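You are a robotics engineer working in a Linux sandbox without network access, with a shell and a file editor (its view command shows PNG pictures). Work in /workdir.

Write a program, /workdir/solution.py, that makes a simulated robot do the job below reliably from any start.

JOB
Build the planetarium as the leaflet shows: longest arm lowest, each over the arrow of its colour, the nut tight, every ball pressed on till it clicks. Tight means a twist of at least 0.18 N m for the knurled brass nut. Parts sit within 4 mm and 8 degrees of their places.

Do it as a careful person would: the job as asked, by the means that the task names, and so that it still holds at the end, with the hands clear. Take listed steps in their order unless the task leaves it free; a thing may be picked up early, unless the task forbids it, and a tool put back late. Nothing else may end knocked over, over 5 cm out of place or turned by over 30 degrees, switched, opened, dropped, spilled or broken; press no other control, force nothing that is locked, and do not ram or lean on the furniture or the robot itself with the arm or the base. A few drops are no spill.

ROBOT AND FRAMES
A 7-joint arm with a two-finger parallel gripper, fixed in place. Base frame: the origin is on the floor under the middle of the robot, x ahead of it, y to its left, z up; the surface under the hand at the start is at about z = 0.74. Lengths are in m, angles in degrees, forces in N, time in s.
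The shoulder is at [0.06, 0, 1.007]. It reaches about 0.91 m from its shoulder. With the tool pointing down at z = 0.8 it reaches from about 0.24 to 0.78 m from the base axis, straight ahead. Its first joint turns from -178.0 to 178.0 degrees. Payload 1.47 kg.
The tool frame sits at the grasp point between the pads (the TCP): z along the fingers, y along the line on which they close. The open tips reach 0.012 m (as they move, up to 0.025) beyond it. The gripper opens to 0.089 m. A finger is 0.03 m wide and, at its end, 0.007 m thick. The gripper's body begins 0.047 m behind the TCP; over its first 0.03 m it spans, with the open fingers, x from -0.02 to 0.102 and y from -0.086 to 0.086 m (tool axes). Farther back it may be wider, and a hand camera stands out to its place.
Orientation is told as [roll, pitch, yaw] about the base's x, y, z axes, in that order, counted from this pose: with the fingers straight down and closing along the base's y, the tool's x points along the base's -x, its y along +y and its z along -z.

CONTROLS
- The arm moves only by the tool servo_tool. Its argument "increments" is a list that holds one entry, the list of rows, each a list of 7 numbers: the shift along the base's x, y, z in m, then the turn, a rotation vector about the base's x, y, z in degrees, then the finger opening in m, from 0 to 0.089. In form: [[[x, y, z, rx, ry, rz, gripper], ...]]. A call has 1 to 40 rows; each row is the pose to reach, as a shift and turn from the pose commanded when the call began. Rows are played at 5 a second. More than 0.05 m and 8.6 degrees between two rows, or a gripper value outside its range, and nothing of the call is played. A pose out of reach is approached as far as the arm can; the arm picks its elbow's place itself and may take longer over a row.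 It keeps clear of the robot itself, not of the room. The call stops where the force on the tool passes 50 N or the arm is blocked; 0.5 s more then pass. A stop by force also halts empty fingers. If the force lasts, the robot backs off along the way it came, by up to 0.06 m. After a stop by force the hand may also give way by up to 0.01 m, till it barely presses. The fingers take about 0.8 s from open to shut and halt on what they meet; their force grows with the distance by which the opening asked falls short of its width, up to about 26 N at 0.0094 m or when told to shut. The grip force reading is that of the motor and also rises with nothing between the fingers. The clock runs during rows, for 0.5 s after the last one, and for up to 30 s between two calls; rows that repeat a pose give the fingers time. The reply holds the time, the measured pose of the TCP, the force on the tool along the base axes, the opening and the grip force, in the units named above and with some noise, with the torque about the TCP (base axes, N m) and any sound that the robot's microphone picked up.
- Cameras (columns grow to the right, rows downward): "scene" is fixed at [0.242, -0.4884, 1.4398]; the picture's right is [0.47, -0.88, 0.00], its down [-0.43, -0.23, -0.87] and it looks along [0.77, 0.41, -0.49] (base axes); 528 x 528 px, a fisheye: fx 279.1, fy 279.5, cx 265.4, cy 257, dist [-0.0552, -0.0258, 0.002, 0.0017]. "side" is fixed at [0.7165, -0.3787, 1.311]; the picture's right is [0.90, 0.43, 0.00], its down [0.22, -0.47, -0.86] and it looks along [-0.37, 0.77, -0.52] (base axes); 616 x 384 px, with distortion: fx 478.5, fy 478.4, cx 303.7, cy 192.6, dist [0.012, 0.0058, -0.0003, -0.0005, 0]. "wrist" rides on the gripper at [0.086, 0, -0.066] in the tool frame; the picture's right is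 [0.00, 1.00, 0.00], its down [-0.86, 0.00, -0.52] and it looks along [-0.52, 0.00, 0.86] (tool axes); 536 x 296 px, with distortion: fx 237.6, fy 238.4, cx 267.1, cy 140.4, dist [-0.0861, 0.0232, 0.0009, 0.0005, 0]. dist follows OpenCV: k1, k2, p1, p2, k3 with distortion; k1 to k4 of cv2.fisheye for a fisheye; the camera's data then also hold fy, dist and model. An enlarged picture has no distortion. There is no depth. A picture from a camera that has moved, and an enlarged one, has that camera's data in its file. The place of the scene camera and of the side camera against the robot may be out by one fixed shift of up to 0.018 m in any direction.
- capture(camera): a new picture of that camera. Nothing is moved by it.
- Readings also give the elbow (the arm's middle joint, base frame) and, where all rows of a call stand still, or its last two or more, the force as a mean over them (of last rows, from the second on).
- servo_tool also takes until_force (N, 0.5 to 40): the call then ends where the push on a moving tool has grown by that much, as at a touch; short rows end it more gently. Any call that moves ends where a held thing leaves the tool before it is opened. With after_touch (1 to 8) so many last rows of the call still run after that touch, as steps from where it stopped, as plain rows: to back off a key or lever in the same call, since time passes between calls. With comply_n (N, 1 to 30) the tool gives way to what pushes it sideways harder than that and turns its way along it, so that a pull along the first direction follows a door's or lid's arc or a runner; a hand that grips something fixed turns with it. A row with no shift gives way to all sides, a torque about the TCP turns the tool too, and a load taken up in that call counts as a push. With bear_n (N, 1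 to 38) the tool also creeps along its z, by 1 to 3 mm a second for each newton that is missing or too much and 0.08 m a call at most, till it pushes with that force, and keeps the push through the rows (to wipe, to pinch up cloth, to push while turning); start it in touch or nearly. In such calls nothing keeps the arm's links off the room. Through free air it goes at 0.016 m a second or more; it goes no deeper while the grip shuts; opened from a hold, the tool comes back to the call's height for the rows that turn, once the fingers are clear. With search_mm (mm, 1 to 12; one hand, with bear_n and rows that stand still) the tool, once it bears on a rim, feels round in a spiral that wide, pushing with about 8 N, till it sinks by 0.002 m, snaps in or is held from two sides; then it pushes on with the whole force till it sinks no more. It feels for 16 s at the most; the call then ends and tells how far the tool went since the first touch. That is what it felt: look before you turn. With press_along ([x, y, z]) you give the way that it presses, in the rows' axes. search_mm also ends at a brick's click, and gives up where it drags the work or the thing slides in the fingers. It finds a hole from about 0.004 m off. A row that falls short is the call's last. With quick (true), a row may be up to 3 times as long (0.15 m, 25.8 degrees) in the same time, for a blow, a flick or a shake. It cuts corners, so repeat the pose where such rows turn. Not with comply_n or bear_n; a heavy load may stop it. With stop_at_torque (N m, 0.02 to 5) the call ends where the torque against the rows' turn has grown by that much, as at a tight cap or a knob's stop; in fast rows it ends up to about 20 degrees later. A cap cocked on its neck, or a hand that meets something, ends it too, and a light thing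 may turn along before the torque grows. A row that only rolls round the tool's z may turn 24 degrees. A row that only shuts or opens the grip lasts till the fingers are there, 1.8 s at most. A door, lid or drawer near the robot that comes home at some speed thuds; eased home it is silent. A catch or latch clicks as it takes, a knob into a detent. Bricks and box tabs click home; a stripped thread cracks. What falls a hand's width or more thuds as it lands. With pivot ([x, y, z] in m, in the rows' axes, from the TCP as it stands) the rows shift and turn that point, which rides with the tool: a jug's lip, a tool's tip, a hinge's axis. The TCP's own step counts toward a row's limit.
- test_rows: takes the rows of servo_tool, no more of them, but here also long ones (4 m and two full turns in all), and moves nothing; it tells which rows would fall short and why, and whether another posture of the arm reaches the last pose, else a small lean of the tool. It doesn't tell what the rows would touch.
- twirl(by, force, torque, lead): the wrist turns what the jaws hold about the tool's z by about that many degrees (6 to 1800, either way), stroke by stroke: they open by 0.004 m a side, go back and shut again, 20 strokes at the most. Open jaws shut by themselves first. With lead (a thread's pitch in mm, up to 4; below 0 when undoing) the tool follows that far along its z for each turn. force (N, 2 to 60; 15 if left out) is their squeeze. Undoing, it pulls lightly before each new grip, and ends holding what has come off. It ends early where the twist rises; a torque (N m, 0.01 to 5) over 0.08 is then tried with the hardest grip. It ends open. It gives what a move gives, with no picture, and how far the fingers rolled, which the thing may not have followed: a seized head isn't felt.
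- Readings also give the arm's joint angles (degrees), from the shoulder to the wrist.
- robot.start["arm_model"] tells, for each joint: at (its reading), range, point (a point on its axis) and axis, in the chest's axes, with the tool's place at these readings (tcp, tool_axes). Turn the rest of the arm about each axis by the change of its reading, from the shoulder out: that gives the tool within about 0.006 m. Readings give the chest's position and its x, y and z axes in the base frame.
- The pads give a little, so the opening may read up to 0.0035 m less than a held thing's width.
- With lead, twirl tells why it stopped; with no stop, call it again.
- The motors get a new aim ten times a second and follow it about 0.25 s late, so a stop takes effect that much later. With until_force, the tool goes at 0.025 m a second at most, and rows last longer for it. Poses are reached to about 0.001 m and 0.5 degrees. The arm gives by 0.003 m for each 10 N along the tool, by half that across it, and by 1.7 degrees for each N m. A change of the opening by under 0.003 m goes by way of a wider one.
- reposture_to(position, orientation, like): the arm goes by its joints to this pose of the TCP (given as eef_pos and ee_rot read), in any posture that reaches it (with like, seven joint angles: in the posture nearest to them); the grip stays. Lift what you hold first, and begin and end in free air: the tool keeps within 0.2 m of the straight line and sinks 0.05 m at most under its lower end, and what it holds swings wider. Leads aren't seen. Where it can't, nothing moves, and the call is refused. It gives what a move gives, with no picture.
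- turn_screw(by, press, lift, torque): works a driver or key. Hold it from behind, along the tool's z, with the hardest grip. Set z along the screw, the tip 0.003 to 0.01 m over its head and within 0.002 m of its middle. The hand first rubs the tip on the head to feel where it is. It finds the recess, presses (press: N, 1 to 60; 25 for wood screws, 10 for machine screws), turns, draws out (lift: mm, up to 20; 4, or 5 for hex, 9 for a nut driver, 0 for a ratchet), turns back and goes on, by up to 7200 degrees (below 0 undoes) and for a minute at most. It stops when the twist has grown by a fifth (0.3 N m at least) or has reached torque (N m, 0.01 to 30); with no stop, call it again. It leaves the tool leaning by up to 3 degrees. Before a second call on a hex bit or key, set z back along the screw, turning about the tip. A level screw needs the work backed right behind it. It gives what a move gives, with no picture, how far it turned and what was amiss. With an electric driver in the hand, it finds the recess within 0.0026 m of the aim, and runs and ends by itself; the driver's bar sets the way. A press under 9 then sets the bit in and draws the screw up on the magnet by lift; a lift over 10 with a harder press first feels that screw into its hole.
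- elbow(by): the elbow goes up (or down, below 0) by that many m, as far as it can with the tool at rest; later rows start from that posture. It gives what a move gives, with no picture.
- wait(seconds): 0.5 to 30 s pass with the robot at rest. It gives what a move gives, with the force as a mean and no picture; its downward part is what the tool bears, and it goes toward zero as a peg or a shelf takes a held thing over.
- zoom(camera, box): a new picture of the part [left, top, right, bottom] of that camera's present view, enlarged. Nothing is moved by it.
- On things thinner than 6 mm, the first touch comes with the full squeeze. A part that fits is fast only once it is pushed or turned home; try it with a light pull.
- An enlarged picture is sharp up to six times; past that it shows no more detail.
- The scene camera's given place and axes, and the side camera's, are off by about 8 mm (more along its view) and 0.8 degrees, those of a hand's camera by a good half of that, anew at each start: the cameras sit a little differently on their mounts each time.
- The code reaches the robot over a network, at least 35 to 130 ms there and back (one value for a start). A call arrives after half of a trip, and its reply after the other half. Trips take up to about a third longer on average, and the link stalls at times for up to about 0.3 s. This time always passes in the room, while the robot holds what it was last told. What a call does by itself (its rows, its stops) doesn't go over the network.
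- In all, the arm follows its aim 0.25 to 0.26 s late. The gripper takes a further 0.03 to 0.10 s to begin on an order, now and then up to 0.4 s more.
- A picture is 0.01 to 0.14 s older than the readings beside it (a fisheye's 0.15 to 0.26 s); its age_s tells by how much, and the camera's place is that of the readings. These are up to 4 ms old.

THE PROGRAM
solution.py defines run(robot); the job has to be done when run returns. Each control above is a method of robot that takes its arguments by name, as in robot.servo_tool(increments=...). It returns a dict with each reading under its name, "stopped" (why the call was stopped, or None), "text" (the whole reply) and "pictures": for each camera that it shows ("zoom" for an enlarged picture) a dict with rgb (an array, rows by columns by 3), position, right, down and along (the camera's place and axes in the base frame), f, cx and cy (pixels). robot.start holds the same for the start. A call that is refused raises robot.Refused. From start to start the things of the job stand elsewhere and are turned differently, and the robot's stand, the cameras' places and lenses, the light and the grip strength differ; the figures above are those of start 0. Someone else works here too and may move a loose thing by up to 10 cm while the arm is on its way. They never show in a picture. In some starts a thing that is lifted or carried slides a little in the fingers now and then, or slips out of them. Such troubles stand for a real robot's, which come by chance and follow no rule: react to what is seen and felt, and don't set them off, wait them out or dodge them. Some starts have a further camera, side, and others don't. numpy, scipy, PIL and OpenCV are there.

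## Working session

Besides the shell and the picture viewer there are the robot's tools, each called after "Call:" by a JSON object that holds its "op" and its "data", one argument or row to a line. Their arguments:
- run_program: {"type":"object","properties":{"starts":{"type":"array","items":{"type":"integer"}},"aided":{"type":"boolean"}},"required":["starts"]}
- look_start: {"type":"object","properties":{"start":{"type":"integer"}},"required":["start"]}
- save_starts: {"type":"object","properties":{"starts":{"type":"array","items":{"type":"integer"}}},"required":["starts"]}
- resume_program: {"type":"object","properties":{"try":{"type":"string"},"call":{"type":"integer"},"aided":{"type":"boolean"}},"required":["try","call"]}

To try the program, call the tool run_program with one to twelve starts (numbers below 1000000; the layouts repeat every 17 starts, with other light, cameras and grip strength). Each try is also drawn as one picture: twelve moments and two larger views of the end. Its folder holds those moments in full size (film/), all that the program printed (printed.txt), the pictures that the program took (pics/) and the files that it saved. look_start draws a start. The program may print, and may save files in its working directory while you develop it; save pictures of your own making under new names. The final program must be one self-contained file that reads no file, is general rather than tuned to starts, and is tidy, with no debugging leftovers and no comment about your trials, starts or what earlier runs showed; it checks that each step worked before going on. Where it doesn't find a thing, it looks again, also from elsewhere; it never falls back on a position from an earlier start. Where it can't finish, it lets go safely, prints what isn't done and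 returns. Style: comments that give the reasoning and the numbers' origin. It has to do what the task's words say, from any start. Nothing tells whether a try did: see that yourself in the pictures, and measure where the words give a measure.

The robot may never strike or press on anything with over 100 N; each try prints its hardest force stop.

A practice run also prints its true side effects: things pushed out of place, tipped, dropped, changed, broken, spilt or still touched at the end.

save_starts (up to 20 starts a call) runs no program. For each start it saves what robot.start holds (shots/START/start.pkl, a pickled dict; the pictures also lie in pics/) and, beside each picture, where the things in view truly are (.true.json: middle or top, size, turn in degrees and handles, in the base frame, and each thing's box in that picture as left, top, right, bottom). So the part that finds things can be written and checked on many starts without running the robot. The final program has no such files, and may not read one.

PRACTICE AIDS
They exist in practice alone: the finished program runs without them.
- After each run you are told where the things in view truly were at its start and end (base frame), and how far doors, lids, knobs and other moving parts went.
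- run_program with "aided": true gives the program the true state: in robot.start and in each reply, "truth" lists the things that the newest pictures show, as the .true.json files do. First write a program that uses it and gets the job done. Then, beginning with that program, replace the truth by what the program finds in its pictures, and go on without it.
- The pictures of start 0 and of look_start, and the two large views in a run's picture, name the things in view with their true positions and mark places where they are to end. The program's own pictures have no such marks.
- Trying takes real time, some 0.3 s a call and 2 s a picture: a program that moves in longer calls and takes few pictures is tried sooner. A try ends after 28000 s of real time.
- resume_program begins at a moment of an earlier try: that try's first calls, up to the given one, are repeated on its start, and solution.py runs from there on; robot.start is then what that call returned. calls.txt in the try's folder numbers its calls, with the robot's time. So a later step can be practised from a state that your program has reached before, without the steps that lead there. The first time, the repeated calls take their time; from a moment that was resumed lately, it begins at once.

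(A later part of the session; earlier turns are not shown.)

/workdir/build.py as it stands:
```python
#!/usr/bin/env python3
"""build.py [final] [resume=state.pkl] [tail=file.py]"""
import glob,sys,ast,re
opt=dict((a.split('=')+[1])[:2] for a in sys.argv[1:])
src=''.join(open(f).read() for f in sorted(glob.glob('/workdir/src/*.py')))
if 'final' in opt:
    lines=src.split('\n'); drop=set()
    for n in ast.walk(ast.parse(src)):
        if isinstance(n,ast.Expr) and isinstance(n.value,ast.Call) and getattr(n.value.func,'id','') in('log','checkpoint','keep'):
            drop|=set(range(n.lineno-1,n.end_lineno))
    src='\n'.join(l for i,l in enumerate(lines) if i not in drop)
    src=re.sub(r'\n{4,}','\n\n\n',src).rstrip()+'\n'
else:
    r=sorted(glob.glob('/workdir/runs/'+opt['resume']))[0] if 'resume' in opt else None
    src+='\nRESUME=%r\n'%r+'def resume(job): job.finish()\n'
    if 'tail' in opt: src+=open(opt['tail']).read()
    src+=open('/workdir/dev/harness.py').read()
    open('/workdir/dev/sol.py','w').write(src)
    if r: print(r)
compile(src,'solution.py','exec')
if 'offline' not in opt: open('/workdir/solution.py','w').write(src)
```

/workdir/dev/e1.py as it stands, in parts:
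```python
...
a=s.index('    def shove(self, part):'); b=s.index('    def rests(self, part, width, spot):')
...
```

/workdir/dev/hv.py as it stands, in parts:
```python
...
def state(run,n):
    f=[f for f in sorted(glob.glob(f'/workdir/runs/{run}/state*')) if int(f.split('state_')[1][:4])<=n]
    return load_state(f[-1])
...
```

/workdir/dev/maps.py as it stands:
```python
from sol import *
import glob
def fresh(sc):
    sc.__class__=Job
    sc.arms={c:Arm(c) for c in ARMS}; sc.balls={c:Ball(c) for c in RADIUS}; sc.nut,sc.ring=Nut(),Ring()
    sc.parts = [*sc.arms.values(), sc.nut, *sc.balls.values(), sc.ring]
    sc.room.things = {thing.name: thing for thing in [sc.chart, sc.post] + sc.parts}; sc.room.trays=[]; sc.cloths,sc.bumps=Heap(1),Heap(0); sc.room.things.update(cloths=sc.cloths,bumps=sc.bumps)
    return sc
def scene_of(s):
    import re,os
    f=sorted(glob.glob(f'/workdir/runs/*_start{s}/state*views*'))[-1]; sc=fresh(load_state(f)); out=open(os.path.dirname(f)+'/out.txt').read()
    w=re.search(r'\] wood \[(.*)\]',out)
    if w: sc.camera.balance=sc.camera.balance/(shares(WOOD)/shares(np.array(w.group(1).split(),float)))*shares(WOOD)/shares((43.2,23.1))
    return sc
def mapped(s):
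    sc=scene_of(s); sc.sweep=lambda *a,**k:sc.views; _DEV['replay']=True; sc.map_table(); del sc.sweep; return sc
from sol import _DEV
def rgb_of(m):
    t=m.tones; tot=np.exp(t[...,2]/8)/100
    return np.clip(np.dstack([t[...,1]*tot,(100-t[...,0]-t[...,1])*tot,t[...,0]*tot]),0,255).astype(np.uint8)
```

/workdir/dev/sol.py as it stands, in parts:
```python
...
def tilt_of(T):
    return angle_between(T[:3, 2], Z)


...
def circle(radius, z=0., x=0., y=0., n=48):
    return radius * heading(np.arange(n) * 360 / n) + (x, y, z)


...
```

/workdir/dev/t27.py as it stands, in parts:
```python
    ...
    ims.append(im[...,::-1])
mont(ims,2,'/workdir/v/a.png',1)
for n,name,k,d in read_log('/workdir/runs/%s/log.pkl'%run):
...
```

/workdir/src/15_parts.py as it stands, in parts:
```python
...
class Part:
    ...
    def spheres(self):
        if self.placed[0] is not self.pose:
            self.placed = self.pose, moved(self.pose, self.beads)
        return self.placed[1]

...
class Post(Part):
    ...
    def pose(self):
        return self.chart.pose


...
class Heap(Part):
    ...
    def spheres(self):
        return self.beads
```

```bash
cd /workdir; cat src/70_job.py
```

```text
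# ------------------------------------------------------------------ taking and setting down

class Handler(Planner):

    def go(self, goal, opening=None, rest=2):
        if not self.room.travel(goal, opening, rest):
            raise Trouble("the hand did not get there")

    def lower(self, goal, force, step=5, **options):
        """Down until the goal is reached or the push has grown by force. How many mm are missing."""
        self.hand.line(goal, step, until_force=force, rest=2, **options)
        log("  lower", self.hand.pose[:3, 3] - goal[:3, 3], self.hand.force)
        return self.hand.pose[2, 3] - goal[2, 3]

    def back_off(self, height, opening=None, back=0):
        """Open the fingers, if asked, then go straight up and back along them."""
        hand = self.hand
        if opening is not None:
            hand.grip(opening)
        top = shifted(hand.aim, height * Z)
        return hand.play(paced(hand.aim, top, 16) + paced(top, shifted(top, -back * top[:3, 2]), 16))

    def holding(self):
        """The pads give by up to 3.5 mm; empty fingers close by 10 mm or more."""
        return -6 < self.hand.gap - self.width < 2.5

    def take(self, part, grasp, views):
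        hand = self.hand
        before, part.misses = part.pose, (*part.misses, grasp.tool)
        self.go(shifted(grasp.tool, grasp.rise * Z), grasp.opening)
        part.tumbled = True         # should this fail, it is measured anew from all sides
        if not self.still_there(part, views):
            raise Trouble("it is no longer there")
        tool = part.pose @ inverse(before) @ grasp.tool if isinstance(part, Arm) else shifted(grasp.tool, (part.pose - before)[:3, 3])
        tool[:3, :3] = swing(tool[:3, 2], grasp.tool[:3, 2]) @ tool[:3, :3]
        over = shifted(tool, min(grasp.rise, 22) * Z)
        hand.line(over, 12, rest=2)
        hand.settle(over, 0.8)
        if self.lower(tool, 5) > 3:
            # Whatever it was, the next grip keeps off it.
            tips = corners(-9, 9, -hand.gap / 2 - 4, hand.gap / 2 + 4, *[finger_reach(hand.gap) + 3] * 2)
            self.bumps.enter(with_radius(apply(hand.pose, tips), 7))
            hand.line(over, 12)
            raise Trouble("the fingers met something on the way down")
        if hand.force[2] > 2:       # the tips have touched the ground, and are not to lean on it
            tool[2, 3] = hand.pose[2, 3] + 0.3
        hand.settle(tool, 0.5, 3)
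        log("  at grasp", hand.pose[:3, 3] - tool[:3, 3], hand.force)
        hand.grip(max(grasp.width - 12, 0))
        log("  shut", hand.gap, hand.force)
        self.width = grasp.width
        if not self.holding():
            self.back_off(grasp.rise, grasp.opening)
            raise Trouble("the fingers did not close on it")
        grip = inverse(hand.pose) @ part.pose
        # The fingers have drawn it to their middle.
        grip[1, 3] = (inverse(tool) @ part.pose)[1, 3]
        self.hold(part, grip)
        self.bumps.clear()
        # No part weighs more than 1 N. One that pulls back is fast on something, which must stay down.
        low, top = hand.aim, shifted(hand.aim, grasp.rise * Z)
        if not hand.play(paced(low, shifted(low, 6 * Z), 2) + paced(shifted(low, 6 * Z), top, 6), until_force=5):
            if self.holding() and hand.pose[2, 3] < top[2, 3] - 3:
                self.lower(low, 8, step=2)
                self.unhold(part)
                self.back_off(grasp.rise, grasp.opening)
        if part.grip is None or not self.holding():
            raise Trouble("it did not come up")
        part.misses = ()

    def set_down(self, part):
        self.measure_grip(part)
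        T, opening = self.parking(part, self.width)
        if T is None:
            raise Trouble("there is no place to set it down")
        tool = T @ inverse(part.grip)
        self.go(shifted(tool, 30 * Z))
        self.lower(shifted(tool, 5 * Z), 4)
        self.lower(shifted(tool, -3 * Z), 2.5, step=1)
        self.unhold(part)
        part.tumbled = tilt_of(T) > 1
        self.back_off(42, opening)

    def held(self):
        return next((part for part in self.parts if part.grip is not None), None)

    def recover(self, trouble, subject):
        """Report a trouble. If the fingers have lost their part, it will be sought where it has fallen."""
        print(f"{subject.name}: {trouble}")
        log("TROUBLE", subject.name, trouble)
        self.hand.wait(1)
        part = self.held()
        if part and not self.holding():
            self.unhold(part)
            place = part.pose[:3, 3]
            if norm((place - self.seat(part)[:3, 3])[:2]) < 4:      # it may have dropped into its place
                self.back_off(30, self.width + 8)
                if not isinstance(part, (Ball, Nut)) and self.check(part):
                    return
            part.tumbled = True
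            part.pose, part.merit = self.lying(part, place, bearing(part.pose[:3, 0])), 0.

    def move_aside(self, part):
        """Put a part in a freer place; False if it can't be gripped."""
        views = self.find(part)
        grasp = self.any_grip(part, self.picks(part))
        if grasp is not None:
            self.take(part, grasp, views)
            self.set_down(part)
        return grasp is not None

    def nudge(self, part):
        """Push a part out of a tight spot, with 4 N at most; False if there is no way to.
        A ball that stands upright in a tray may be on a peg, and is left alone."""
        hand, room = self.hand, self.room
        pegged = isinstance(part, Ball) and tilt_of(part.pose) < 1 and room.ground(part.pose[:3, 3]) == room.table + TRAY_FLOOR
        stroke = None if pegged else self.shove(part)
        if stroke is None or not room.travel(stroke[0], SHUT):
            return False
        over, start, end = stroke
        if self.lower(start, 4) < 3:
            hand.line(shifted(hand.aim, (end - start)[:3, 3]), 4, until_force=4)
            log("nudged", part.name, (hand.pose - start)[:3, 3], (end - start)[:3, 3], hand.force, "axis", start[:3, 2])
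            part.pose = shifted(part.pose, (hand.pose - start)[:3, 3] * (0.8, 0.8, 0))
            hand.line(shifted(start, Z), 8)
        hand.line(over, 10)
        part.tumbled, part.merit, part.misses = True, 0., ()
        return True

    def make_room(self, part, T):
        """Forget what the fingers have met, or else move the nearest neighbour that the part has in that pose."""
        if len(self.bumps.beads):
            return self.bumps.clear()
        return any(self.move_aside(other) for other, gap in self.neighbours(part, moved(T, part.beads)) if gap < 75)

    def fetch(self, part):
        """Take the part in a grip that can seat it, by way of other grips if need be."""
        for regrips in range(5):
            views = self.find(part)
            picks = self.picks(part)
            # An arm that has toppled is stood up first, as it is measured best when it lies flat.
            cost, grasp = self.plan(part, [] if isinstance(part, Arm) and tilt_of(part.pose) > 8 else picks)
            direct = grasp is not None and cost < picks[0].cost + (12 if isinstance(part, Arm) else 8) + 3 * regrips
            # If it has been set down upright in a free place and still no grip serves, its seat is blocked.
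            if regrips and grasp is None and tilt_of(part.pose) < 8 and self.make_room(part, self.seat(part)):
                continue
            if not direct:
                grasp = self.any_grip(part, picks)
            if (grasp is None or len(part.misses) > 2) and self.nudge(part):
                raise Trouble("it had to be pushed out of a tight spot")
            if grasp is None:
                self.make_room(part, part.pose)
                raise Trouble("there is no room for the fingers round it")
            log("plan", part.name, direct, cost, grasp.cost, grasp.width, grasp.opening, grasp.rise, (inverse(grasp.tool) @ part.pose)[:3, 3], "lean", np.degrees(np.arcsin(grasp.tool[2, 0])))
            self.take(part, grasp, views)
            if direct:
                return
            self.set_down(part)
        raise Impasse("no grip was found that could seat it")


# ------------------------------------------------------------------ the job

class Job(Handler):

    def survey(self):
        for attempt in range(4):
            self.find_chart(attempt)
            if self.calibrate():
                self.map_table()
                return self.watch_model()
        raise Trouble("the camera could not be measured on the star chart")

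    def present(self, part):
        """Bring the held part just over its seat, measuring both on the way.
        Returns the tool pose that seats it, and the opening that will let it go."""
        hand, rise = self.hand, self.rise(part) + 4
        for _ in range(3):
            cost, seat, opening = self.placings(part, part.grip, self.width)
            if not np.isfinite(cost):
                self.set_down(part)
                raise Trouble("it can't be seated in this grip")
            planned, before = seat @ inverse(part.grip), self.seat(part)
            hover = approach(planned, rise, 24)[-1]
            self.go(hover, rest=3)
            if not self.measure_grip(part):
                raise Trouble("it is not seen in the hand")
            if not self.measure_model(part):
                self.watch_model()
                # If it is where it was, it was only hidden from here.
                if apart(self.seat(part), before)[0] > 2:
                    continue
                self.go(hover, rest=3)
            now = self.seat(part)
            tool = (now if isinstance(part, Arm) else pose(seat[:3, :3], now[:3, 3])) @ inverse(part.grip)
            distance, angle = apart(tool, planned)
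            # The way down was checked for the planned pose only.
            if distance < 7 and angle < (3 if isinstance(part, Nut) else 8):
                hand.line(shifted(tool, rise * Z), 8, rest=2)
                hand.settle(shifted(tool, rise * Z), 0.35)
                log("  over seat", hand.pose[:3, 3] - tool[:3, 3], apart(hand.pose, tool)[1])
                return tool, opening
        raise Trouble("it does not keep still in the hand")

    def withdraw(self, part, tool):
        """Lift a part that did not go home off its post or pin again, yielding sideways."""
        top = shifted(self.hand.aim, (tool[2, 3] + self.rise(part) + 6 - self.hand.aim[2, 3]) * Z)
        self.hand.line(top, 5, comply_n=2, until_force=12)

    def leave(self, part, opening):
        """Let go of a part on its seat, draw back and see that it stayed there."""
        self.unhold(part)
        self.back_off(self.rise(part) + 4, opening, 24)
        if not self.check(part):
            raise Trouble("it did not stay in its place")

    def check(self, part):
        """Whether the part is seen in its place: well within the 4 mm and 8 degrees allowed."""
        self.measure_chart()
        seat = self.seat(part)
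        part.pose, part.oriented = seat, True
        for attempt in range(3):
            if attempt:
                self.look_aslant(part)
            sigma = (0.4, 0.4, 2, 1, 1, 2) if isinstance(part, Arm) else (1, 1, 2, 3, 3, 0.01)
            T, share = fit(part, seat, [self.picture(part)], sigma, 2.5, self.others(part), seat[:3, :3])
            distance, angle = apart(T, seat)
            log("check", part.name, share, (inverse(seat) @ T)[:3, 3], rotvec(seat[:3, :3].T @ T[:3, :3]))
            if share > (0.35 if attempt else 0.5) and distance < 3 and angle < 6:
                # An arm may sag in its play till the nut levels it, so only its turn is kept.
                turn = bearing((inverse(seat) @ T)[:3, 0]) * isinstance(part, Arm)
                part.pose, part.seated = seat @ pose(rot(turn * Z)), True
                return True
        return False

    def rub(self, part, radius, twist):
        """Circle a part that has caught on a rim, in a widening spiral and with a push of only
        3 N, which doesn't drag the base along, until it sinks where the hole is."""
        hand = self.hand
        T = hand.aim @ part.grip
        for steps in np.arange(1, 37).reshape(4, 9):
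            sunk = (T - hand.aim @ part.grip)[2, 3]
            if sunk > 2.5:
                break
            places = T[:3, 3] + radius * (steps[:, None] / 36) ** 0.6 * heading(50. * steps) - sunk * Z
            turns = rot(twist * (np.sin(1.9 * steps) * np.minimum(1, steps / 12))[:, None] * Z) @ T[:3, :3]
            hand.play([pose(R, place) @ inverse(part.grip) for R, place in zip(turns, places)],
                      rest=0, bear_n=3, press_along=[0, 0, -1])
            log("  rubbed", (self.hand.pose @ part.grip - T)[:3, 3], self.hand.force)

    def thread(self, arm):
        """The hole has 0.2 mm of play a side, so the hand lets the post guide it. An arm caught on
        the post's shoulder is 8 mm or more too high; one that is nearer has slid in the fingers."""
        hand = self.hand
        tool, opening = self.present(arm)
        for attempt in range(3):
            if attempt:
                self.rub(arm, 1.5, 2.5)
                hand.line(pose(tool[:3, :3], hand.aim[:3, 3]))
            missing = self.lower(shifted(hand.aim, (tool[2, 3] - 4 - hand.aim[2, 3]) * Z), 6, comply_n=1.5) - 4
            if not self.holding():
                raise Trouble("it slipped out of the fingers")
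            if missing < 6:
                return self.leave(arm, opening)
        self.withdraw(arm, tool)
        if self.width < 20:     # held by its beam, it has pivoted, and a slanting hub jams
            self.set_down(arm)
        raise Trouble("it stuck on the post")

    def screw(self, nut):
        """Set the nut on the stud and turn it till the twist is half as much again as is asked for.
        The stud stands 8.5 mm over the arms and takes some six turns; a call makes up to three."""
        hand = self.hand
        tool, _ = self.present(nut)
        if not 5 < self.lower(shifted(tool, 4 * Z), 3, step=1.5) + 4 < 10.5:
            self.withdraw(nut, tool)
            raise Trouble("it did not meet the stud")
        hold = (hand.pose - hand.pose @ nut.grip)[2, 3]
        self.unhold(nut)
        for _ in range(8):
            hand.twirl(by=1080, lead=1.25, torque=0.27)
            tight, turn = "torque" in hand.stopped, swing(hand.pose[:3, 2], -Z) @ hand.pose[:3, :3]
            height = self.gauge(nut, hand.pose[2, 3] - hold - 0.5)
            if tight and height < 1.5:
                self.back_off(40)
                nut.pose, nut.seated = self.seat(nut), True
                return
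            tool = pose(turn, nut.pose[:3, 3] + hold * Z)
            if apart(hand.pose, tool)[0] > 15:
                self.go(shifted(tool, 40 * Z), 44)
            hand.line(tool, 5)
            if tight:       # it binds before it is down: ease it
                hand.twirl(by=-150, lead=-1.25)
        self.back_off(40, 44)
        raise Trouble("it did not screw down")

    def gauge(self, nut, guess):
        """How far over its seat the nut stands on the stud, as seen from here or else from other sides."""
        for attempt in range(3):
            if attempt == 1:
                self.back_off(40, 44)
            if attempt:
                self.look_aslant(nut)
            self.measure_chart()
            seat = self.seat(nut)
            T = shifted(seat, np.clip(guess - seat[2, 3], 0, 9) * Z)
            nut.pose, share = fit(nut, T, [self.picture(nut, 20)], (0.3, 0.3, 3, 0.1, 0.1, 0.01), 3, self.others(nut))
            log("twirled", self.hand.gap, "guess", guess - seat[2, 3], "nut", nut.pose[2, 3] - seat[2, 3], share)
            if share > 0.5:
                return nut.pose[2, 3] - seat[2, 3]
        raise Trouble("it is not seen on the stud")

    def press(self, ball):
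        """A ball snaps on at some 3 N. Rows of 1 mm keep the push from overshooting much.
        One that stops over half the pin's length (6 mm) short has missed the hole."""
        hand = self.hand
        tool, opening = self.present(ball)
        hand.heard = ""
        missing = self.lower(shifted(tool, -7 * Z), 8, step=1) - 7
        if not hand.heard_snap() and missing > 3 and self.holding():
            self.rub(ball, 2, 0)
        if not hand.heard_snap() and hand.pose[2, 3] - tool[2, 3] < 3:
            self.lower(shifted(hand.aim, -9 * Z), 14, step=1, comply_n=1)
        if not hand.heard_snap():
            self.withdraw(ball, tool)
            raise Trouble("it did not click")
        self.leave(ball, opening)

    def lay(self, ring):
        """The planet's round top centres the ring, which has 0.5 mm of play a side.
        The push is so light that a graze may end it, so it is made twice if need be."""
        tool, opening = self.present(ring)
        if all(self.lower(shifted(tool, -1.5 * Z), 3, step=2, comply_n=1) > 1.5 + 5 for _ in range(2)):
            self.withdraw(ring, tool)
            raise Trouble("it did not go over the planet")
        self.leave(ring, opening)

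    def fit_on(self, part):
        """Fetch and seat a part. After any trouble, go on from what the fingers and the camera tell."""
        action = {Arm: self.thread, Nut: self.screw, Ball: self.press, Ring: self.lay}[type(part)]
        impasses = 0
        for attempt in range(15):
            try:
                if self.held() and (self.held() is not part or attempt % 3 == 0):
                    self.set_down(self.held())
                if part.grip is None:
                    self.fetch(part)
                    checkpoint(self, "held " + part.name)
                action(part)
                checkpoint(self, part.name)
                return
            except (Trouble, self.hand.robot.Refused) as trouble:
                self.recover(trouble, part)
                checkpoint(self, "trouble " + part.name)
                if part.seated:
                    return
                impasses += isinstance(trouble, Impasse)
                if impasses == 2:
                    break
        raise Trouble(f"the {part.name} could not be fitted")

    def empty_hand(self):
        for _ in range(3):
            part = self.held()
            try:
                if part:
                    self.set_down(part)
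            except (Trouble, self.hand.robot.Refused) as trouble:
                self.recover(trouble, part)

    def clear_site(self):
        """Parts that the growing model would fence in are moved aside while there is room."""
        for part in self.parts[1:]:
            if not self.held() and part.pose is not None and self.fenced_in(part):
                try:
                    self.move_aside(part)
                except (Trouble, self.hand.robot.Refused) as trouble:
                    self.recover(trouble, part)
                    self.empty_hand()

    def finish(self):
        for part in self.parts:
            if not part.seated:
                self.fit_on(part)

    def stand_clear(self):
        """Put down whatever is held, and take the hand up and away from the model."""
        self.empty_hand()
        self.room.travel(self.overhead(self.azimuth(self.hand.pose[:3, 3]), height=430))
```

```bash
cd /workdir; sed -n 1,335p runs/031_start161/out.txt | grep -v "^\[.*\]   " | cut -c1-200 | grep -i "nudged\|found\|confirm\|TROUBLE\|seen\|nut" | head -70; ls runs/031_start161 | head -30
```

```text
[337 473s] review ['nut', 'sun', 'brown planet']
[337 473s] found sun [392.65 276.88 764.38] -0.0 0.69
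[337 473s] found brown planet [289.85 253.1  749.66] 0.0 0.53
[337 473s] untangle nut 1 1.13
[340 479s] untangle nut 2 0.97
[343 486s] untangle nut 3 1.06
[347 506s] nudged nut [ 7.3  25.18 -0.33] [ 4.86 27.57  0.  ] [ 0.7 -0.1  0.4] axis [-0.43  0.51 -0.74]
[349 509s] TROUBLE nut it had to be pushed out of a tight spot
[353 515s] review ['nut']
[353 515s] untangle nut 1 0.71
[356 522s] untangle nut 2 0.78
[360 533s] untangle nut 3 0.8
[365 554s] nudged nut [13.83 24.64  0.72] [14.   24.25  0.  ] [0.7 0.2 1.3] axis [-0.39  0.66 -0.64]
[367 557s] TROUBLE nut it had to be pushed out of a tight spot
[372 564s] review ['nut']
[372 564s] untangle nut 1 0.73
[375 571s] untangle nut 2 0.85
[379 582s] untangle nut 3 0.99
[384 600s] nudged nut [-2.99 16.74 -0.14] [-2.78 15.76  0.  ] [ 0.7 -0.5  0.6] axis [-0.43  0.51 -0.74]
[386 604s] TROUBLE nut it had to be pushed out of a tight spot
[390 610s] review ['nut']
[390 610s] untangle nut 1 1.28
[393 618s] untangle nut 2 1.08
[396 627s] untangle nut 3 0.98
[400 645s] nudged nut [ 7.48 14.14 -0.02] [ 8.   13.86  0.  ] [0.  0.6 1.1] axis [-0.39  0.66 -0.64]
[402 648s] TROUBLE nut it had to be pushed out of a tight spot
[407 655s] review ['nut']
[407 655s] untangle nut 1 1.27
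[410 663s] untangle nut 2 1.08
[413 672s] untangle nut 3 1.1
[417 689s] nudged nut [-8.51 13.65  1.15] [-8.   13.86  0.  ] [ 0.3 -0.3 -0.9] axis [ 0.23  0.63 -0.74]
[419 692s] TROUBLE nut it had to be pushed out of a tight spot
[424 700s] review ['nut']
[424 700s] found nut [495.72 479.97 740.13] 0.0 0.45
[424 700s] untangle nut 1 1.26
[427 706s] untangle nut 2 1.21
[430 714s] untangle nut 3 1.21
[430 714s] TROUBLE nut there is no room for the fingers round it
[435 725s] confirm nut 0.86 [494.83 482.07 758.57] [-0.    0.06  0.15] [-0.   -0.01  0.  ]
calls.txt
film
film.png
log.pkl
out.txt
pics
printed.txt
solution.py
state_0350_trouble_nut.pkl
state_0368_trouble_nut.pkl
state_0387_trouble_nut.pkl
state_0403_trouble_nut.pkl
state_0420_trouble_nut.pkl
state_0431_trouble_nut.pkl
state_0436_trouble_nut.pkl
state_0441_trouble_nut.pkl
state_0446_trouble_nut.pkl
state_0451_trouble_nut.pkl
state_0456_trouble_nut.pkl
state_0461_trouble_nut.pkl
state_0466_trouble_nut.pkl
state_0471_trouble_nut.pkl
state_0476_trouble_nut.pkl
```

```bash
cd /workdir; python3 build.py; cd dev; (time python3 fake.py 44 2>&1 | tail -5) 2>&1 | tail -9
```

```text
== 44
  regrasps ['brown planet'] sim 635 real 73 carry 250s, height pct [ 76.4  168.47 202.22 280.  ]

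real	1m21.466s
user	1m21.243s
sys	0m0.327s
```

View /workdir/runs/031_start161/film.png

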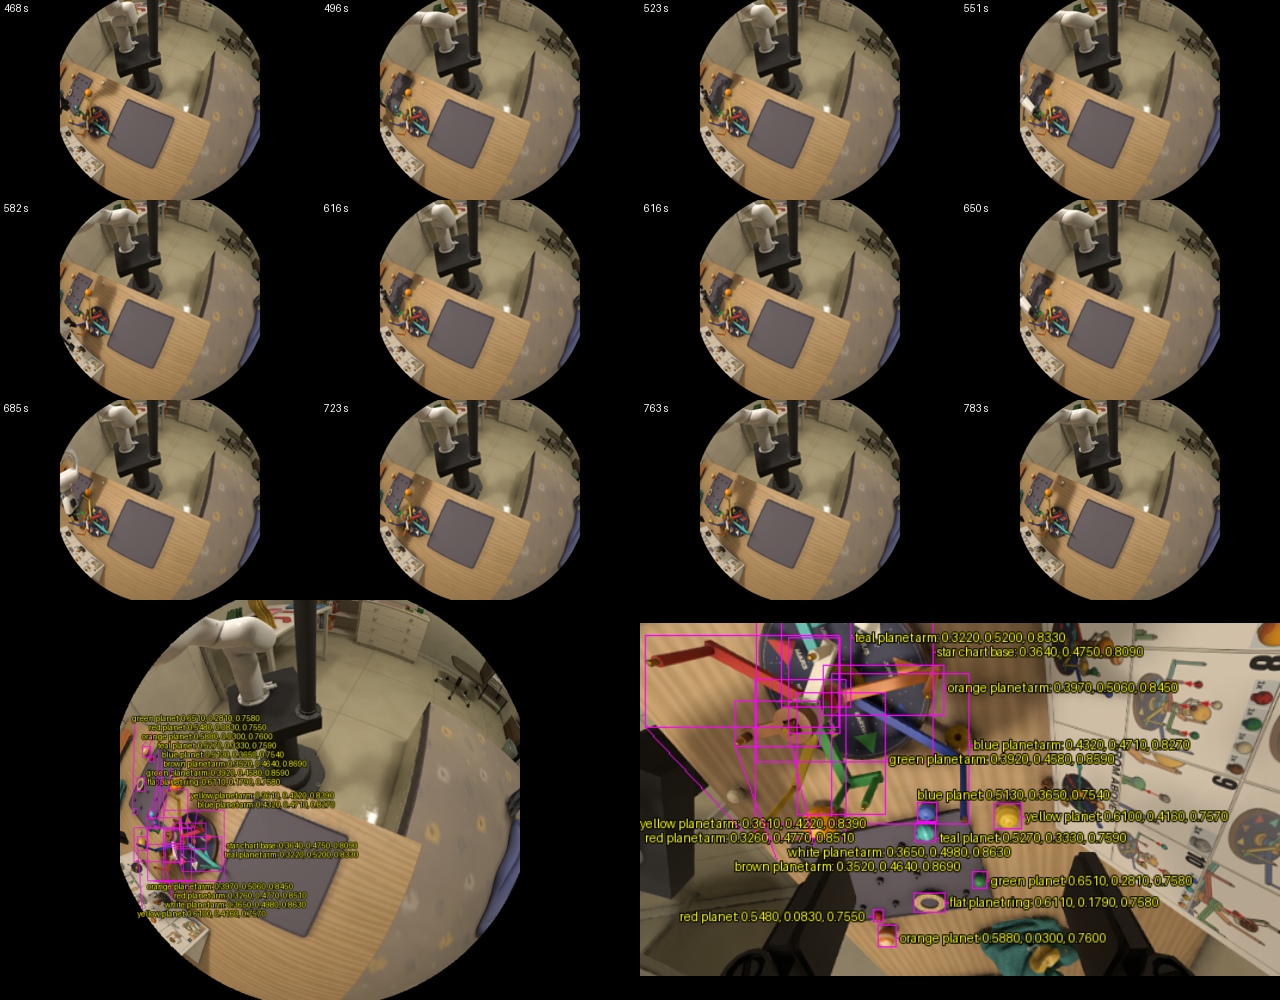

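```bash
cd /workdir/dev; cat hv.py | head -60; cat t30.py
```

```text
from sol import *
import sol,glob,pickle,os,sys
def state(run,n):
    f=[f for f in sorted(glob.glob(f'/workdir/runs/{run}/state*')) if int(f.split('state_')[1][:4])<=n]
    return load_state(f[-1])
def views_of(run,ns,job):
    f=open(f'/workdir/runs/{run}/log.pkl','rb'); out={}; gap=89
    while True:
        try: n,name,k,d=pickle.load(f)
        except EOFError: break
        if isinstance(d,dict) and 'finger_gap' in d: gap=1000*d['finger_gap']
        if n in ns and name=='zoom':
            p=d['pictures']['zoom']; p['rgb']=cv2.imdecode(p['rgb'],1); out[n]=View(job.camera,p); out[n].gap=gap
        if n>max(ns): break
    return [out[n] for n in ns if n in out]
"""stuck cases with the shove"""
from sol import *
import sol,sys,glob,collections,pickle,time
from multiprocessing import Pool
sol.log=lambda *a:None
def one(r):
    f,name,T,why,kind,far,dt,b=r
    job=load_state(f)
    for p in job.parts:
        if p.name==name: break
        p.pose=job.seat(p); p.seated=True
    p.pose=T; p.oriented=True; why='STUCK'; dt=0; s_=''
    for n in range(5):
        if job.any_grip(p,job.picks(p)) is not None: why='ok%d'%n; break
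        t=time.time(); s=job.shove(p); dt=max(dt,time.time()-t)
        if s is None: why='STUCK%d'%n; break
        d=(s[2]-s[1])[:3,3]; s_+=' [%.0f lean %.0f roll %.0f side %.1f]'%(norm(d)-4,np.degrees(np.arcsin(s[1][2,0])),np.degrees(np.arcsin(s[1][2,1])),abs(s[1][:3,1]@unit(d)))
        p.pose=shifted(p.pose,d-4*unit(d)); p.pose[2,3]=job.room.ground(p.spheres()[:,:3].mean(0))+p.height(T[:3,:3]); p.placed=None,None
    return why,'%s %s %s %s tilt %.0f post %.0f bearing %.0f %.0fs'%(f.split('/')[3],name,why,kind,tilt_of(T),far,b,dt)+s_
if __name__=='__main__':
    R=[r for r in pickle.load(open('/tmp/t28.pkl','rb')) if r[3]!='ok0']; C=collections.Counter()
    for w,s in Pool(2).imap(one,R): print(s,flush=True); C[w]+=1
    print(C)
```

```bash
cd /workdir; cat src/30_room.py
```

```text
# ------------------------------------------------------------------ clearance and paths

class Room:
    """What is known to stand on the table, as spheres, and how far the hand keeps from it."""

    def __init__(self, hand, chart):
        self.hand, self.chart = hand, chart
        self.table = 740.       # as stated; measured once the star chart is found
        self.fog = 150.         # until the table is mapped, anything might stand this high
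        self.trays = []
        self.things = {}        # name: anything with a spheres() method
        self.load = None        # spheres of the held part, in the tool frame
        foot = hand.chain.shoulder * (1, 1, 0)
        self.column = beads(foot + 700 * Z, foot + 1020 * Z, 75, 40)

    def spheres(self, skip=()):
        return np.vstack([self.column] + [t.spheres() for name, t in self.things.items()
                                          if name not in skip and t.pose is not None])

    def ground(self, points, margin=0.):
        """The height of the table, tray or chart under each point, or within a margin of it."""
        points = np.asarray(points, float)
        height = np.full(points.shape[:-1], self.table)
        for tray in self.trays:
            inward = (tray.half - np.abs(apply(inverse(tray.pose), points)[..., :2])).min(-1)
            height = height + np.where(inward > 7 + margin, TRAY_FLOOR, TRAY_RIM) * (inward > -1.5 - margin)
        if self.chart.pose is not None:
            height = height + CHART * (norm(points[..., :2] - self.chart.pose[:2, 3]) < 91 + margin)
        return height

    def clearance(self, poses, gap, skip=(), load=None, tips=0., horizon=30.):
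        """For each tool pose, the least distance of hand and load to anything (up to
        horizon). The fingertips may come nearer to the floor by tips."""
        poses = np.asarray(poses).reshape(-1, 4, 4)
        boxes = hand_boxes(gap)
        middle, half = (boxes[:, ::2] + boxes[:, 1::2]) / 2, (boxes[:, 1::2] - boxes[:, ::2]) / 2
        points = (middle[:, None] + half[:, None] * corners(-1, 1, -1, 1, -1, 1)).reshape(-1, 3) @ poses[:, :3, :3].transpose(0, 2, 1)
        points += poses[:, None, :3, 3]
        height = points[..., 2] - self.ground(points) - self.fog
        height[:, :16] += tips
        least = np.minimum(height.min(1), horizon)
        spheres = self.spheres(skip)
        for i, T in enumerate(poses):
            local = (spheres[:, :3] - T[:3, 3]) @ T[:3, :3]
            near = (np.abs(local - (23, 0, -132)) - spheres[:, 3:] < np.add((81, 87, 158), horizon)).all(1)
            if near.any():
                beyond = np.abs(local[near, None] - middle) - half
                distance = norm(np.maximum(beyond, 0)) + np.minimum(beyond.max(-1), 0)
                least[i] = min(least[i], (distance.min(1) - spheres[near, 3]).min())
            if load is not None:
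                low, high = load[:, :3].min(0), load[:, :3].max(0)
                reach = spheres[:, 3:] + load[:, 3].max() + horizon
                near = ((local > low - reach) & (local < high + reach)).all(1)
                if near.any():
                    distance = norm(local[near, None] - load[:, :3]) - load[:, 3] - spheres[near, 3:]
                    least[i] = min(least[i], distance.min())
                world = apply(T, load[:, :3])
                least[i] = min(least[i], (world[:, 2] - load[:, 3] - self.ground(world) - self.fog).min())
        return least

    def arm_clearance(self, joints):
        """The same for the forearm and wrist links, which are about 100 mm thick."""
        points = self.hand.chain.forward(np.atleast_2d(joints))[1]
        share = np.linspace(0.3, 1, 5)[:, None]
        links = points[:, 3, None] * (1 - share) + points[:, 5, None] * share
        spheres = self.spheres()[len(self.column):]
        spheres = spheres[spheres[:, 2] + spheres[:, 3] > self.table + 60]
        least = links[..., 2].min(1) - self.table
        if len(spheres):
            least = np.minimum(least, (norm(links[:, :, None] - spheres[:, :3]) - spheres[:, 3]).min((1, 2)))
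        return least - 70

    def raised(self, T, joints, height):
        """Reachable poses over a pose, with their postures. Where the reach demands it,
        they are drawn in or point more outward."""
        if T[2, 3] >= height - 5:
            return [(T, joints)]
        inward = unit((self.hand.chain.shoulder - T[:3, 3]) * (1, 1, 0))
        tries = [pose(rot(lean * np.cross(Z, inward)) @ T[:3, :3], T[:3, 3] + (height - T[2, 3]) * Z + d * inward) for d, lean in (
            (0, 0), (15, 0), (0, 8), (30, 0), (0, 16), (50, 0), (25, 16), (75, 0), (110, 0), (-30, 0), (-60, 0))]
        return [(A, q) for A, q, ok in zip(tries, *self.hand.chain.solve(tries, joints)) if ok][:3]

    def passes(self, legs, gap, load, ends):
        """Whether straight legs keep 20 mm from everything. Less will do straight over an end
        that is itself closer; ends are given as (pose, clearance)."""
        for A, B in legs:
            path = np.array(straight(A, B))
            need = np.full(len(path), 20.)
            for end, room in ends:
                way = path[:, :3, 3] - end[:3, 3]
                need = np.minimum(need, min(room, 6) - 2 + 0.02 * norm(way) + 0.3 * norm(way[:, :2]))
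            if (self.clearance(path, gap, load=load, horizon=20) < need).any():
                return False
        return True

    def way_out(self, T, gap, load):
        """The corners of a way from a pose to one with open air over it: a short rise and
        a level move, if it is under a beam of the model. None if there is no such way."""
        room = self.clearance(T, gap, load=load)[0]
        if self.passes([(T, shifted(T, 220 * Z))], gap, load, [(T, room)]):
            return []
        for far in (20, 45, 75, 110, 160):
            found = []
            for up in (0, 10, 25):
                A = shifted(T, up * Z)
                for B in (shifted(A, far * heading(yaw)) for yaw in range(0, 360, 24)):
                    if self.clearance(straight(B, shifted(B, 220 * Z))[::2], gap, load=load, horizon=8).min() > min(room + up, 7):
                        rooms = self.clearance(straight(T, A) + straight(A, B, 5), gap, load=load, horizon=15)
                        if rooms.min() > min(room - 0.5, 3):
                            found.append((rooms.mean(), A, B))
            for _, A, B in sorted(found, key=lambda entry: -entry[0])[:4]:
                if (self.hand.chain.solve([B, shifted(B, 40 * Z)])[1].all()
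                        and self.passes([(B, shifted(B, 220 * Z))], gap, load, [(B, self.clearance(B, gap, load=load)[0])])):
                    return [A, B]
        return None

    def route(self, goal, joints, gap, by_joints):
        """The lowest clear way to the goal, as the pose to rise to, the pose to sink from and
        the posture there. A crossing by the joints is less exact than rows and keeps 35 mm."""
        hand, load = self.hand, self.load
        ends = [(T, self.clearance(T, g, load=load)[0]) for T, g in ((hand.aim, hand.gap), (goal, gap))]
        tops = []
        # The fingers take their new opening while the hand is up.
        for (T, _), q, g in zip(ends, (hand.joints, joints), (hand.gap, gap)):
            heights = [T[2, 3]] + [h for h in self.table + np.arange(80, 401, 40) if h > T[2, 3] + 15]
            clear = [(top for top in self.raised(T, q, height) if self.passes([(T, top[0])], g, load, ends)) for height in heights]
            tops.append([top for choices in clear for top in islice(choices, 1)])
        for (A, qa), (B, qb) in sorted(product(*tops), key=lambda pair: pair[0][0][2, 3] + pair[1][0][2, 3]):
            if by_joints:
                crossing = hand.chain.forward(np.linspace(qa, qb, int(np.abs(qb - qa).max() / 2.5) + 2))[0]
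                clear = all(self.clearance(some, hand.gap, load=load, horizon=40).min() >= 35
                            for some in (crossing[[0, -1]], crossing[::5], crossing))
            else:
                clear = self.passes([(A, B)], max(gap, hand.gap), load, ends)
            if clear:
                return A, B, qb
        return None

    def travel(self, goal, opening=None, rest=2):
        """Bring the hand to a pose, with that opening if it is empty.
        False if there is no way or the move was stopped."""
        hand = self.hand
        opening = opening if self.load is None else None
        out, into = self.way_out(hand.aim, hand.gap, self.load), self.way_out(goal, opening or hand.gap, self.load)
        if into is None:
            log("no way into", goal[:3, 3])
            return False
        if out or into:
            log("  ways", [T[:3, 3] - hand.aim[:3, 3] for T in out or []], [T[:3, 3] - goal[:3, 3] for T in into])
        stops = into[::-1] + [goal]
        return (all(hand.line(T, 10, until_force=8) for T in out or []) and self.cross(stops[0], opening, rest)
                and all(hand.line(T, 10, rest=rest, until_force=8) for T in stops[1:]))

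    def cross(self, goal, opening, rest):
        hand = self.hand
        joints, ok = hand.chain.solve(goal)
        near, near_ok = hand.chain.solve(goal, hand.joints)
        if near_ok[0] and (not ok[0] or hand.chain.strain(near)[0] < hand.chain.strain(joints)[0] + 0.7):
            joints, ok = near, near_ok
        if not ok[0]:
            log("no IK for", goal[:3, 3])
            return False
        # In straight moves the elbow drifts and the wrist can't unwind, so long ones go by the joints.
        swivel = np.abs(joints[0] - hand.joints)
        far = swivel[[0, 2, 4]].max() > 35 or swivel[6] > 130 or apart(hand.aim, goal)[0] > 300
        step = 45 if self.load is None else 36
        for by_joints in (far, not far):
            way = self.route(goal, joints[0], opening or hand.gap, by_joints)
            if way is None:
                continue
            A, B, posture = way
            up, down = paced(hand.aim, A, step), paced(B, goal, step) or [goal]
            # The arm rounds off corners, so it pauses before it sinks among things.
            # A first row that only works the fingers lasts till they are there.
            pause = [B] * int(B[2, 3] > goal[2, 3] + 5 or opening not in (None, hand.opening))
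            if by_joints:
                if up and not hand.play(up, rest=0):
                    return False
                if hand.reposture(B, posture):
                    return hand.play(pause + down, opening, rest)
                if hand.stopped:
                    return False
                # The robot won't swing a load past things that are near, but rows can take the same way.
                arc = list(hand.chain.forward(np.linspace(hand.joints, posture, 600))[0])
                rows = thinned([hand.aim] + arc + [B], step - 8)
                log("  own swing", len(rows), self.clearance(rows, hand.gap, load=self.load).min())
                if not self.fog and self.clearance(rows, hand.gap, load=self.load).min() > 25 and hand.reaches(rows + down):
                    return hand.play(rows, rest=1) and hand.play(pause + down, opening, rest)
            elif hand.reaches(up + paced(A, B, step) + down):
                over = paced(A, B, step) + pause
                if opening not in (None, hand.opening):
                    return (not up or hand.play(up, rest=0)) and hand.play([A] + over + down, opening, rest)
                return hand.play(up + up[-1:] + over + down, opening, rest)
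        log("no way to", goal[:3, 3])
        return False


def straight(A, B, step=12):
    distance, angle = apart(A, B)
    shares = np.linspace(0, 1, int(max(distance / step, angle / 3)) + 2)
    if angle < 1e-6:
        return [shifted(A, share * (B - A)[:3, 3]) for share in shares]
    return [between(A, B, share) for share in shares]


def thinned(poses, step):
    """Rows along a finely sampled path."""
    rows = poses[:1]
    for T in poses[1:-1]:
        distance, angle = apart(rows[-1], T)
        if distance > step or angle > 6:
            rows.append(T)
    return rows[1:] + poses[-1:]


def paced(A, B, step):
    """Rows from one pose to another, within the robot's limits per row and eased at both ends."""
    distance, angle = apart(A, B)
    if distance < 0.01 and angle < 0.01:
        return []
    n = int(np.ceil(max(distance / step, angle / 8) + 1))
    speed = np.minimum(1, np.minimum(np.arange(n) + 1, n - np.arange(n)) / 2)
    return [between(A, B, share) for share in np.cumsum(speed) / speed.sum()]
```

```bash
cd /workdir/dev; cat > t31.py <<'E'
from hv import *
sol.log=lambda *a:None
import matplotlib; matplotlib.use('Agg')
import matplotlib.pyplot as plt
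job=state('031_start161',431)
nut=[p for p in job.parts if p.name=='nut'][0]
S=job.room.spheres(['nut'])
fig,ax=plt.subplots(figsize=(9,9))
for s in S[np.argsort(S[:,2])]:
    ax.add_patch(plt.Circle(s[:2],s[3],color=plt.cm.viridis((s[2]-740)/250),alpha=.5))
for t in nut.tracks: ax.plot(t[:,0],t[:,1],'r'); ax.plot(*t[0,:2],'ro')
ax.plot(*nut.pose[:2,3],'k*',ms=15)
ax.add_patch(plt.Circle(job.chart.pose[:2,3],90,fill=False))
ax.plot(job.spots[:,0],job.spots[:,1],'g.',ms=2)
ax.set_xlim(150,800); ax.set_ylim(100,750); ax.set_aspect(1)
plt.savefig('/workdir/v/a.png',dpi=80)
print(job.hand.chain.shoulder, nut.pose, tilt_of(nut.pose))
E
python3 t31.py
```

```text
Traceback (most recent call last):
  File "/workdir/dev/t31.py", line 3, in <module>
    import matplotlib; matplotlib.use('Agg')
    ^^^^^^^^^^^^^^^^^
ModuleNotFoundError: No module named 'matplotlib'
```

```bash
cd /workdir/dev; cat > t31.py <<'E'
from hv import *
sol.log=lambda *a:None
job=state('031_start161',431)
nut=[p for p in job.parts if p.name=='nut'][0]
S=job.room.spheres(['nut'])
im=np.full((700,700,3),255,np.uint8)
P=lambda p:(int(p[0]-100),int(800-p[1]))
for s in S[np.argsort(S[:,2])]:
    v=int(np.clip((s[2]-740),0,255)); cv2.circle(im,P(s),int(s[3]),(255-v,128,v),-1)
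for t in nut.tracks: cv2.arrowedLine(im,P(t[0]),P(t[-1]),(0,0,0),1)
cv2.circle(im,P(nut.pose[:2,3]),12,(0,200,200),2)
cv2.circle(im,P(job.chart.pose[:2,3]),90,(0,0,0),1)
for s in job.spots: cv2.circle(im,P(s),1,(0,200,0),-1)
cv2.imwrite('/workdir/v/a.png',im)
print(job.hand.chain.shoulder, nut.pose, tilt_of(nut.pose))
E
python3 t31.py
```

```text
[  60.     -0.11 1006.9 ] [[ -0.12  -0.94   0.32 494.84]
 [ -0.78  -0.11  -0.62 482.  ]
 [  0.62  -0.32  -0.72 758.41]
 [  0.     0.     0.     1.  ]] 135.75800222694744
```

View /workdir/v/a.png

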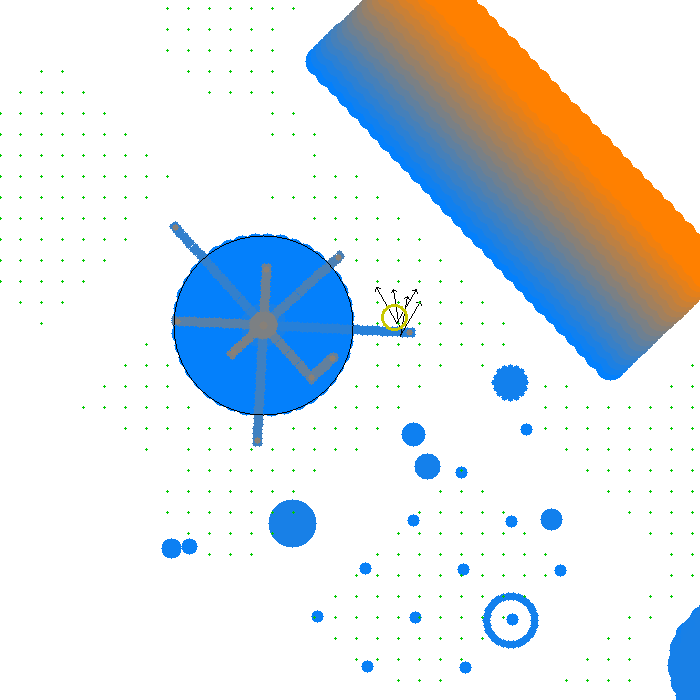

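```bash
cd /workdir; python3 build.py; rm -rf src_032; cp -r src src_032; cd dev; python3 fake.py 60 2>&1 | tail -3
```

```text
== 60
  regrasps [] sim 582 real 44 carry 229s, height pct [106.66 171.33 240.   280.  ]
```

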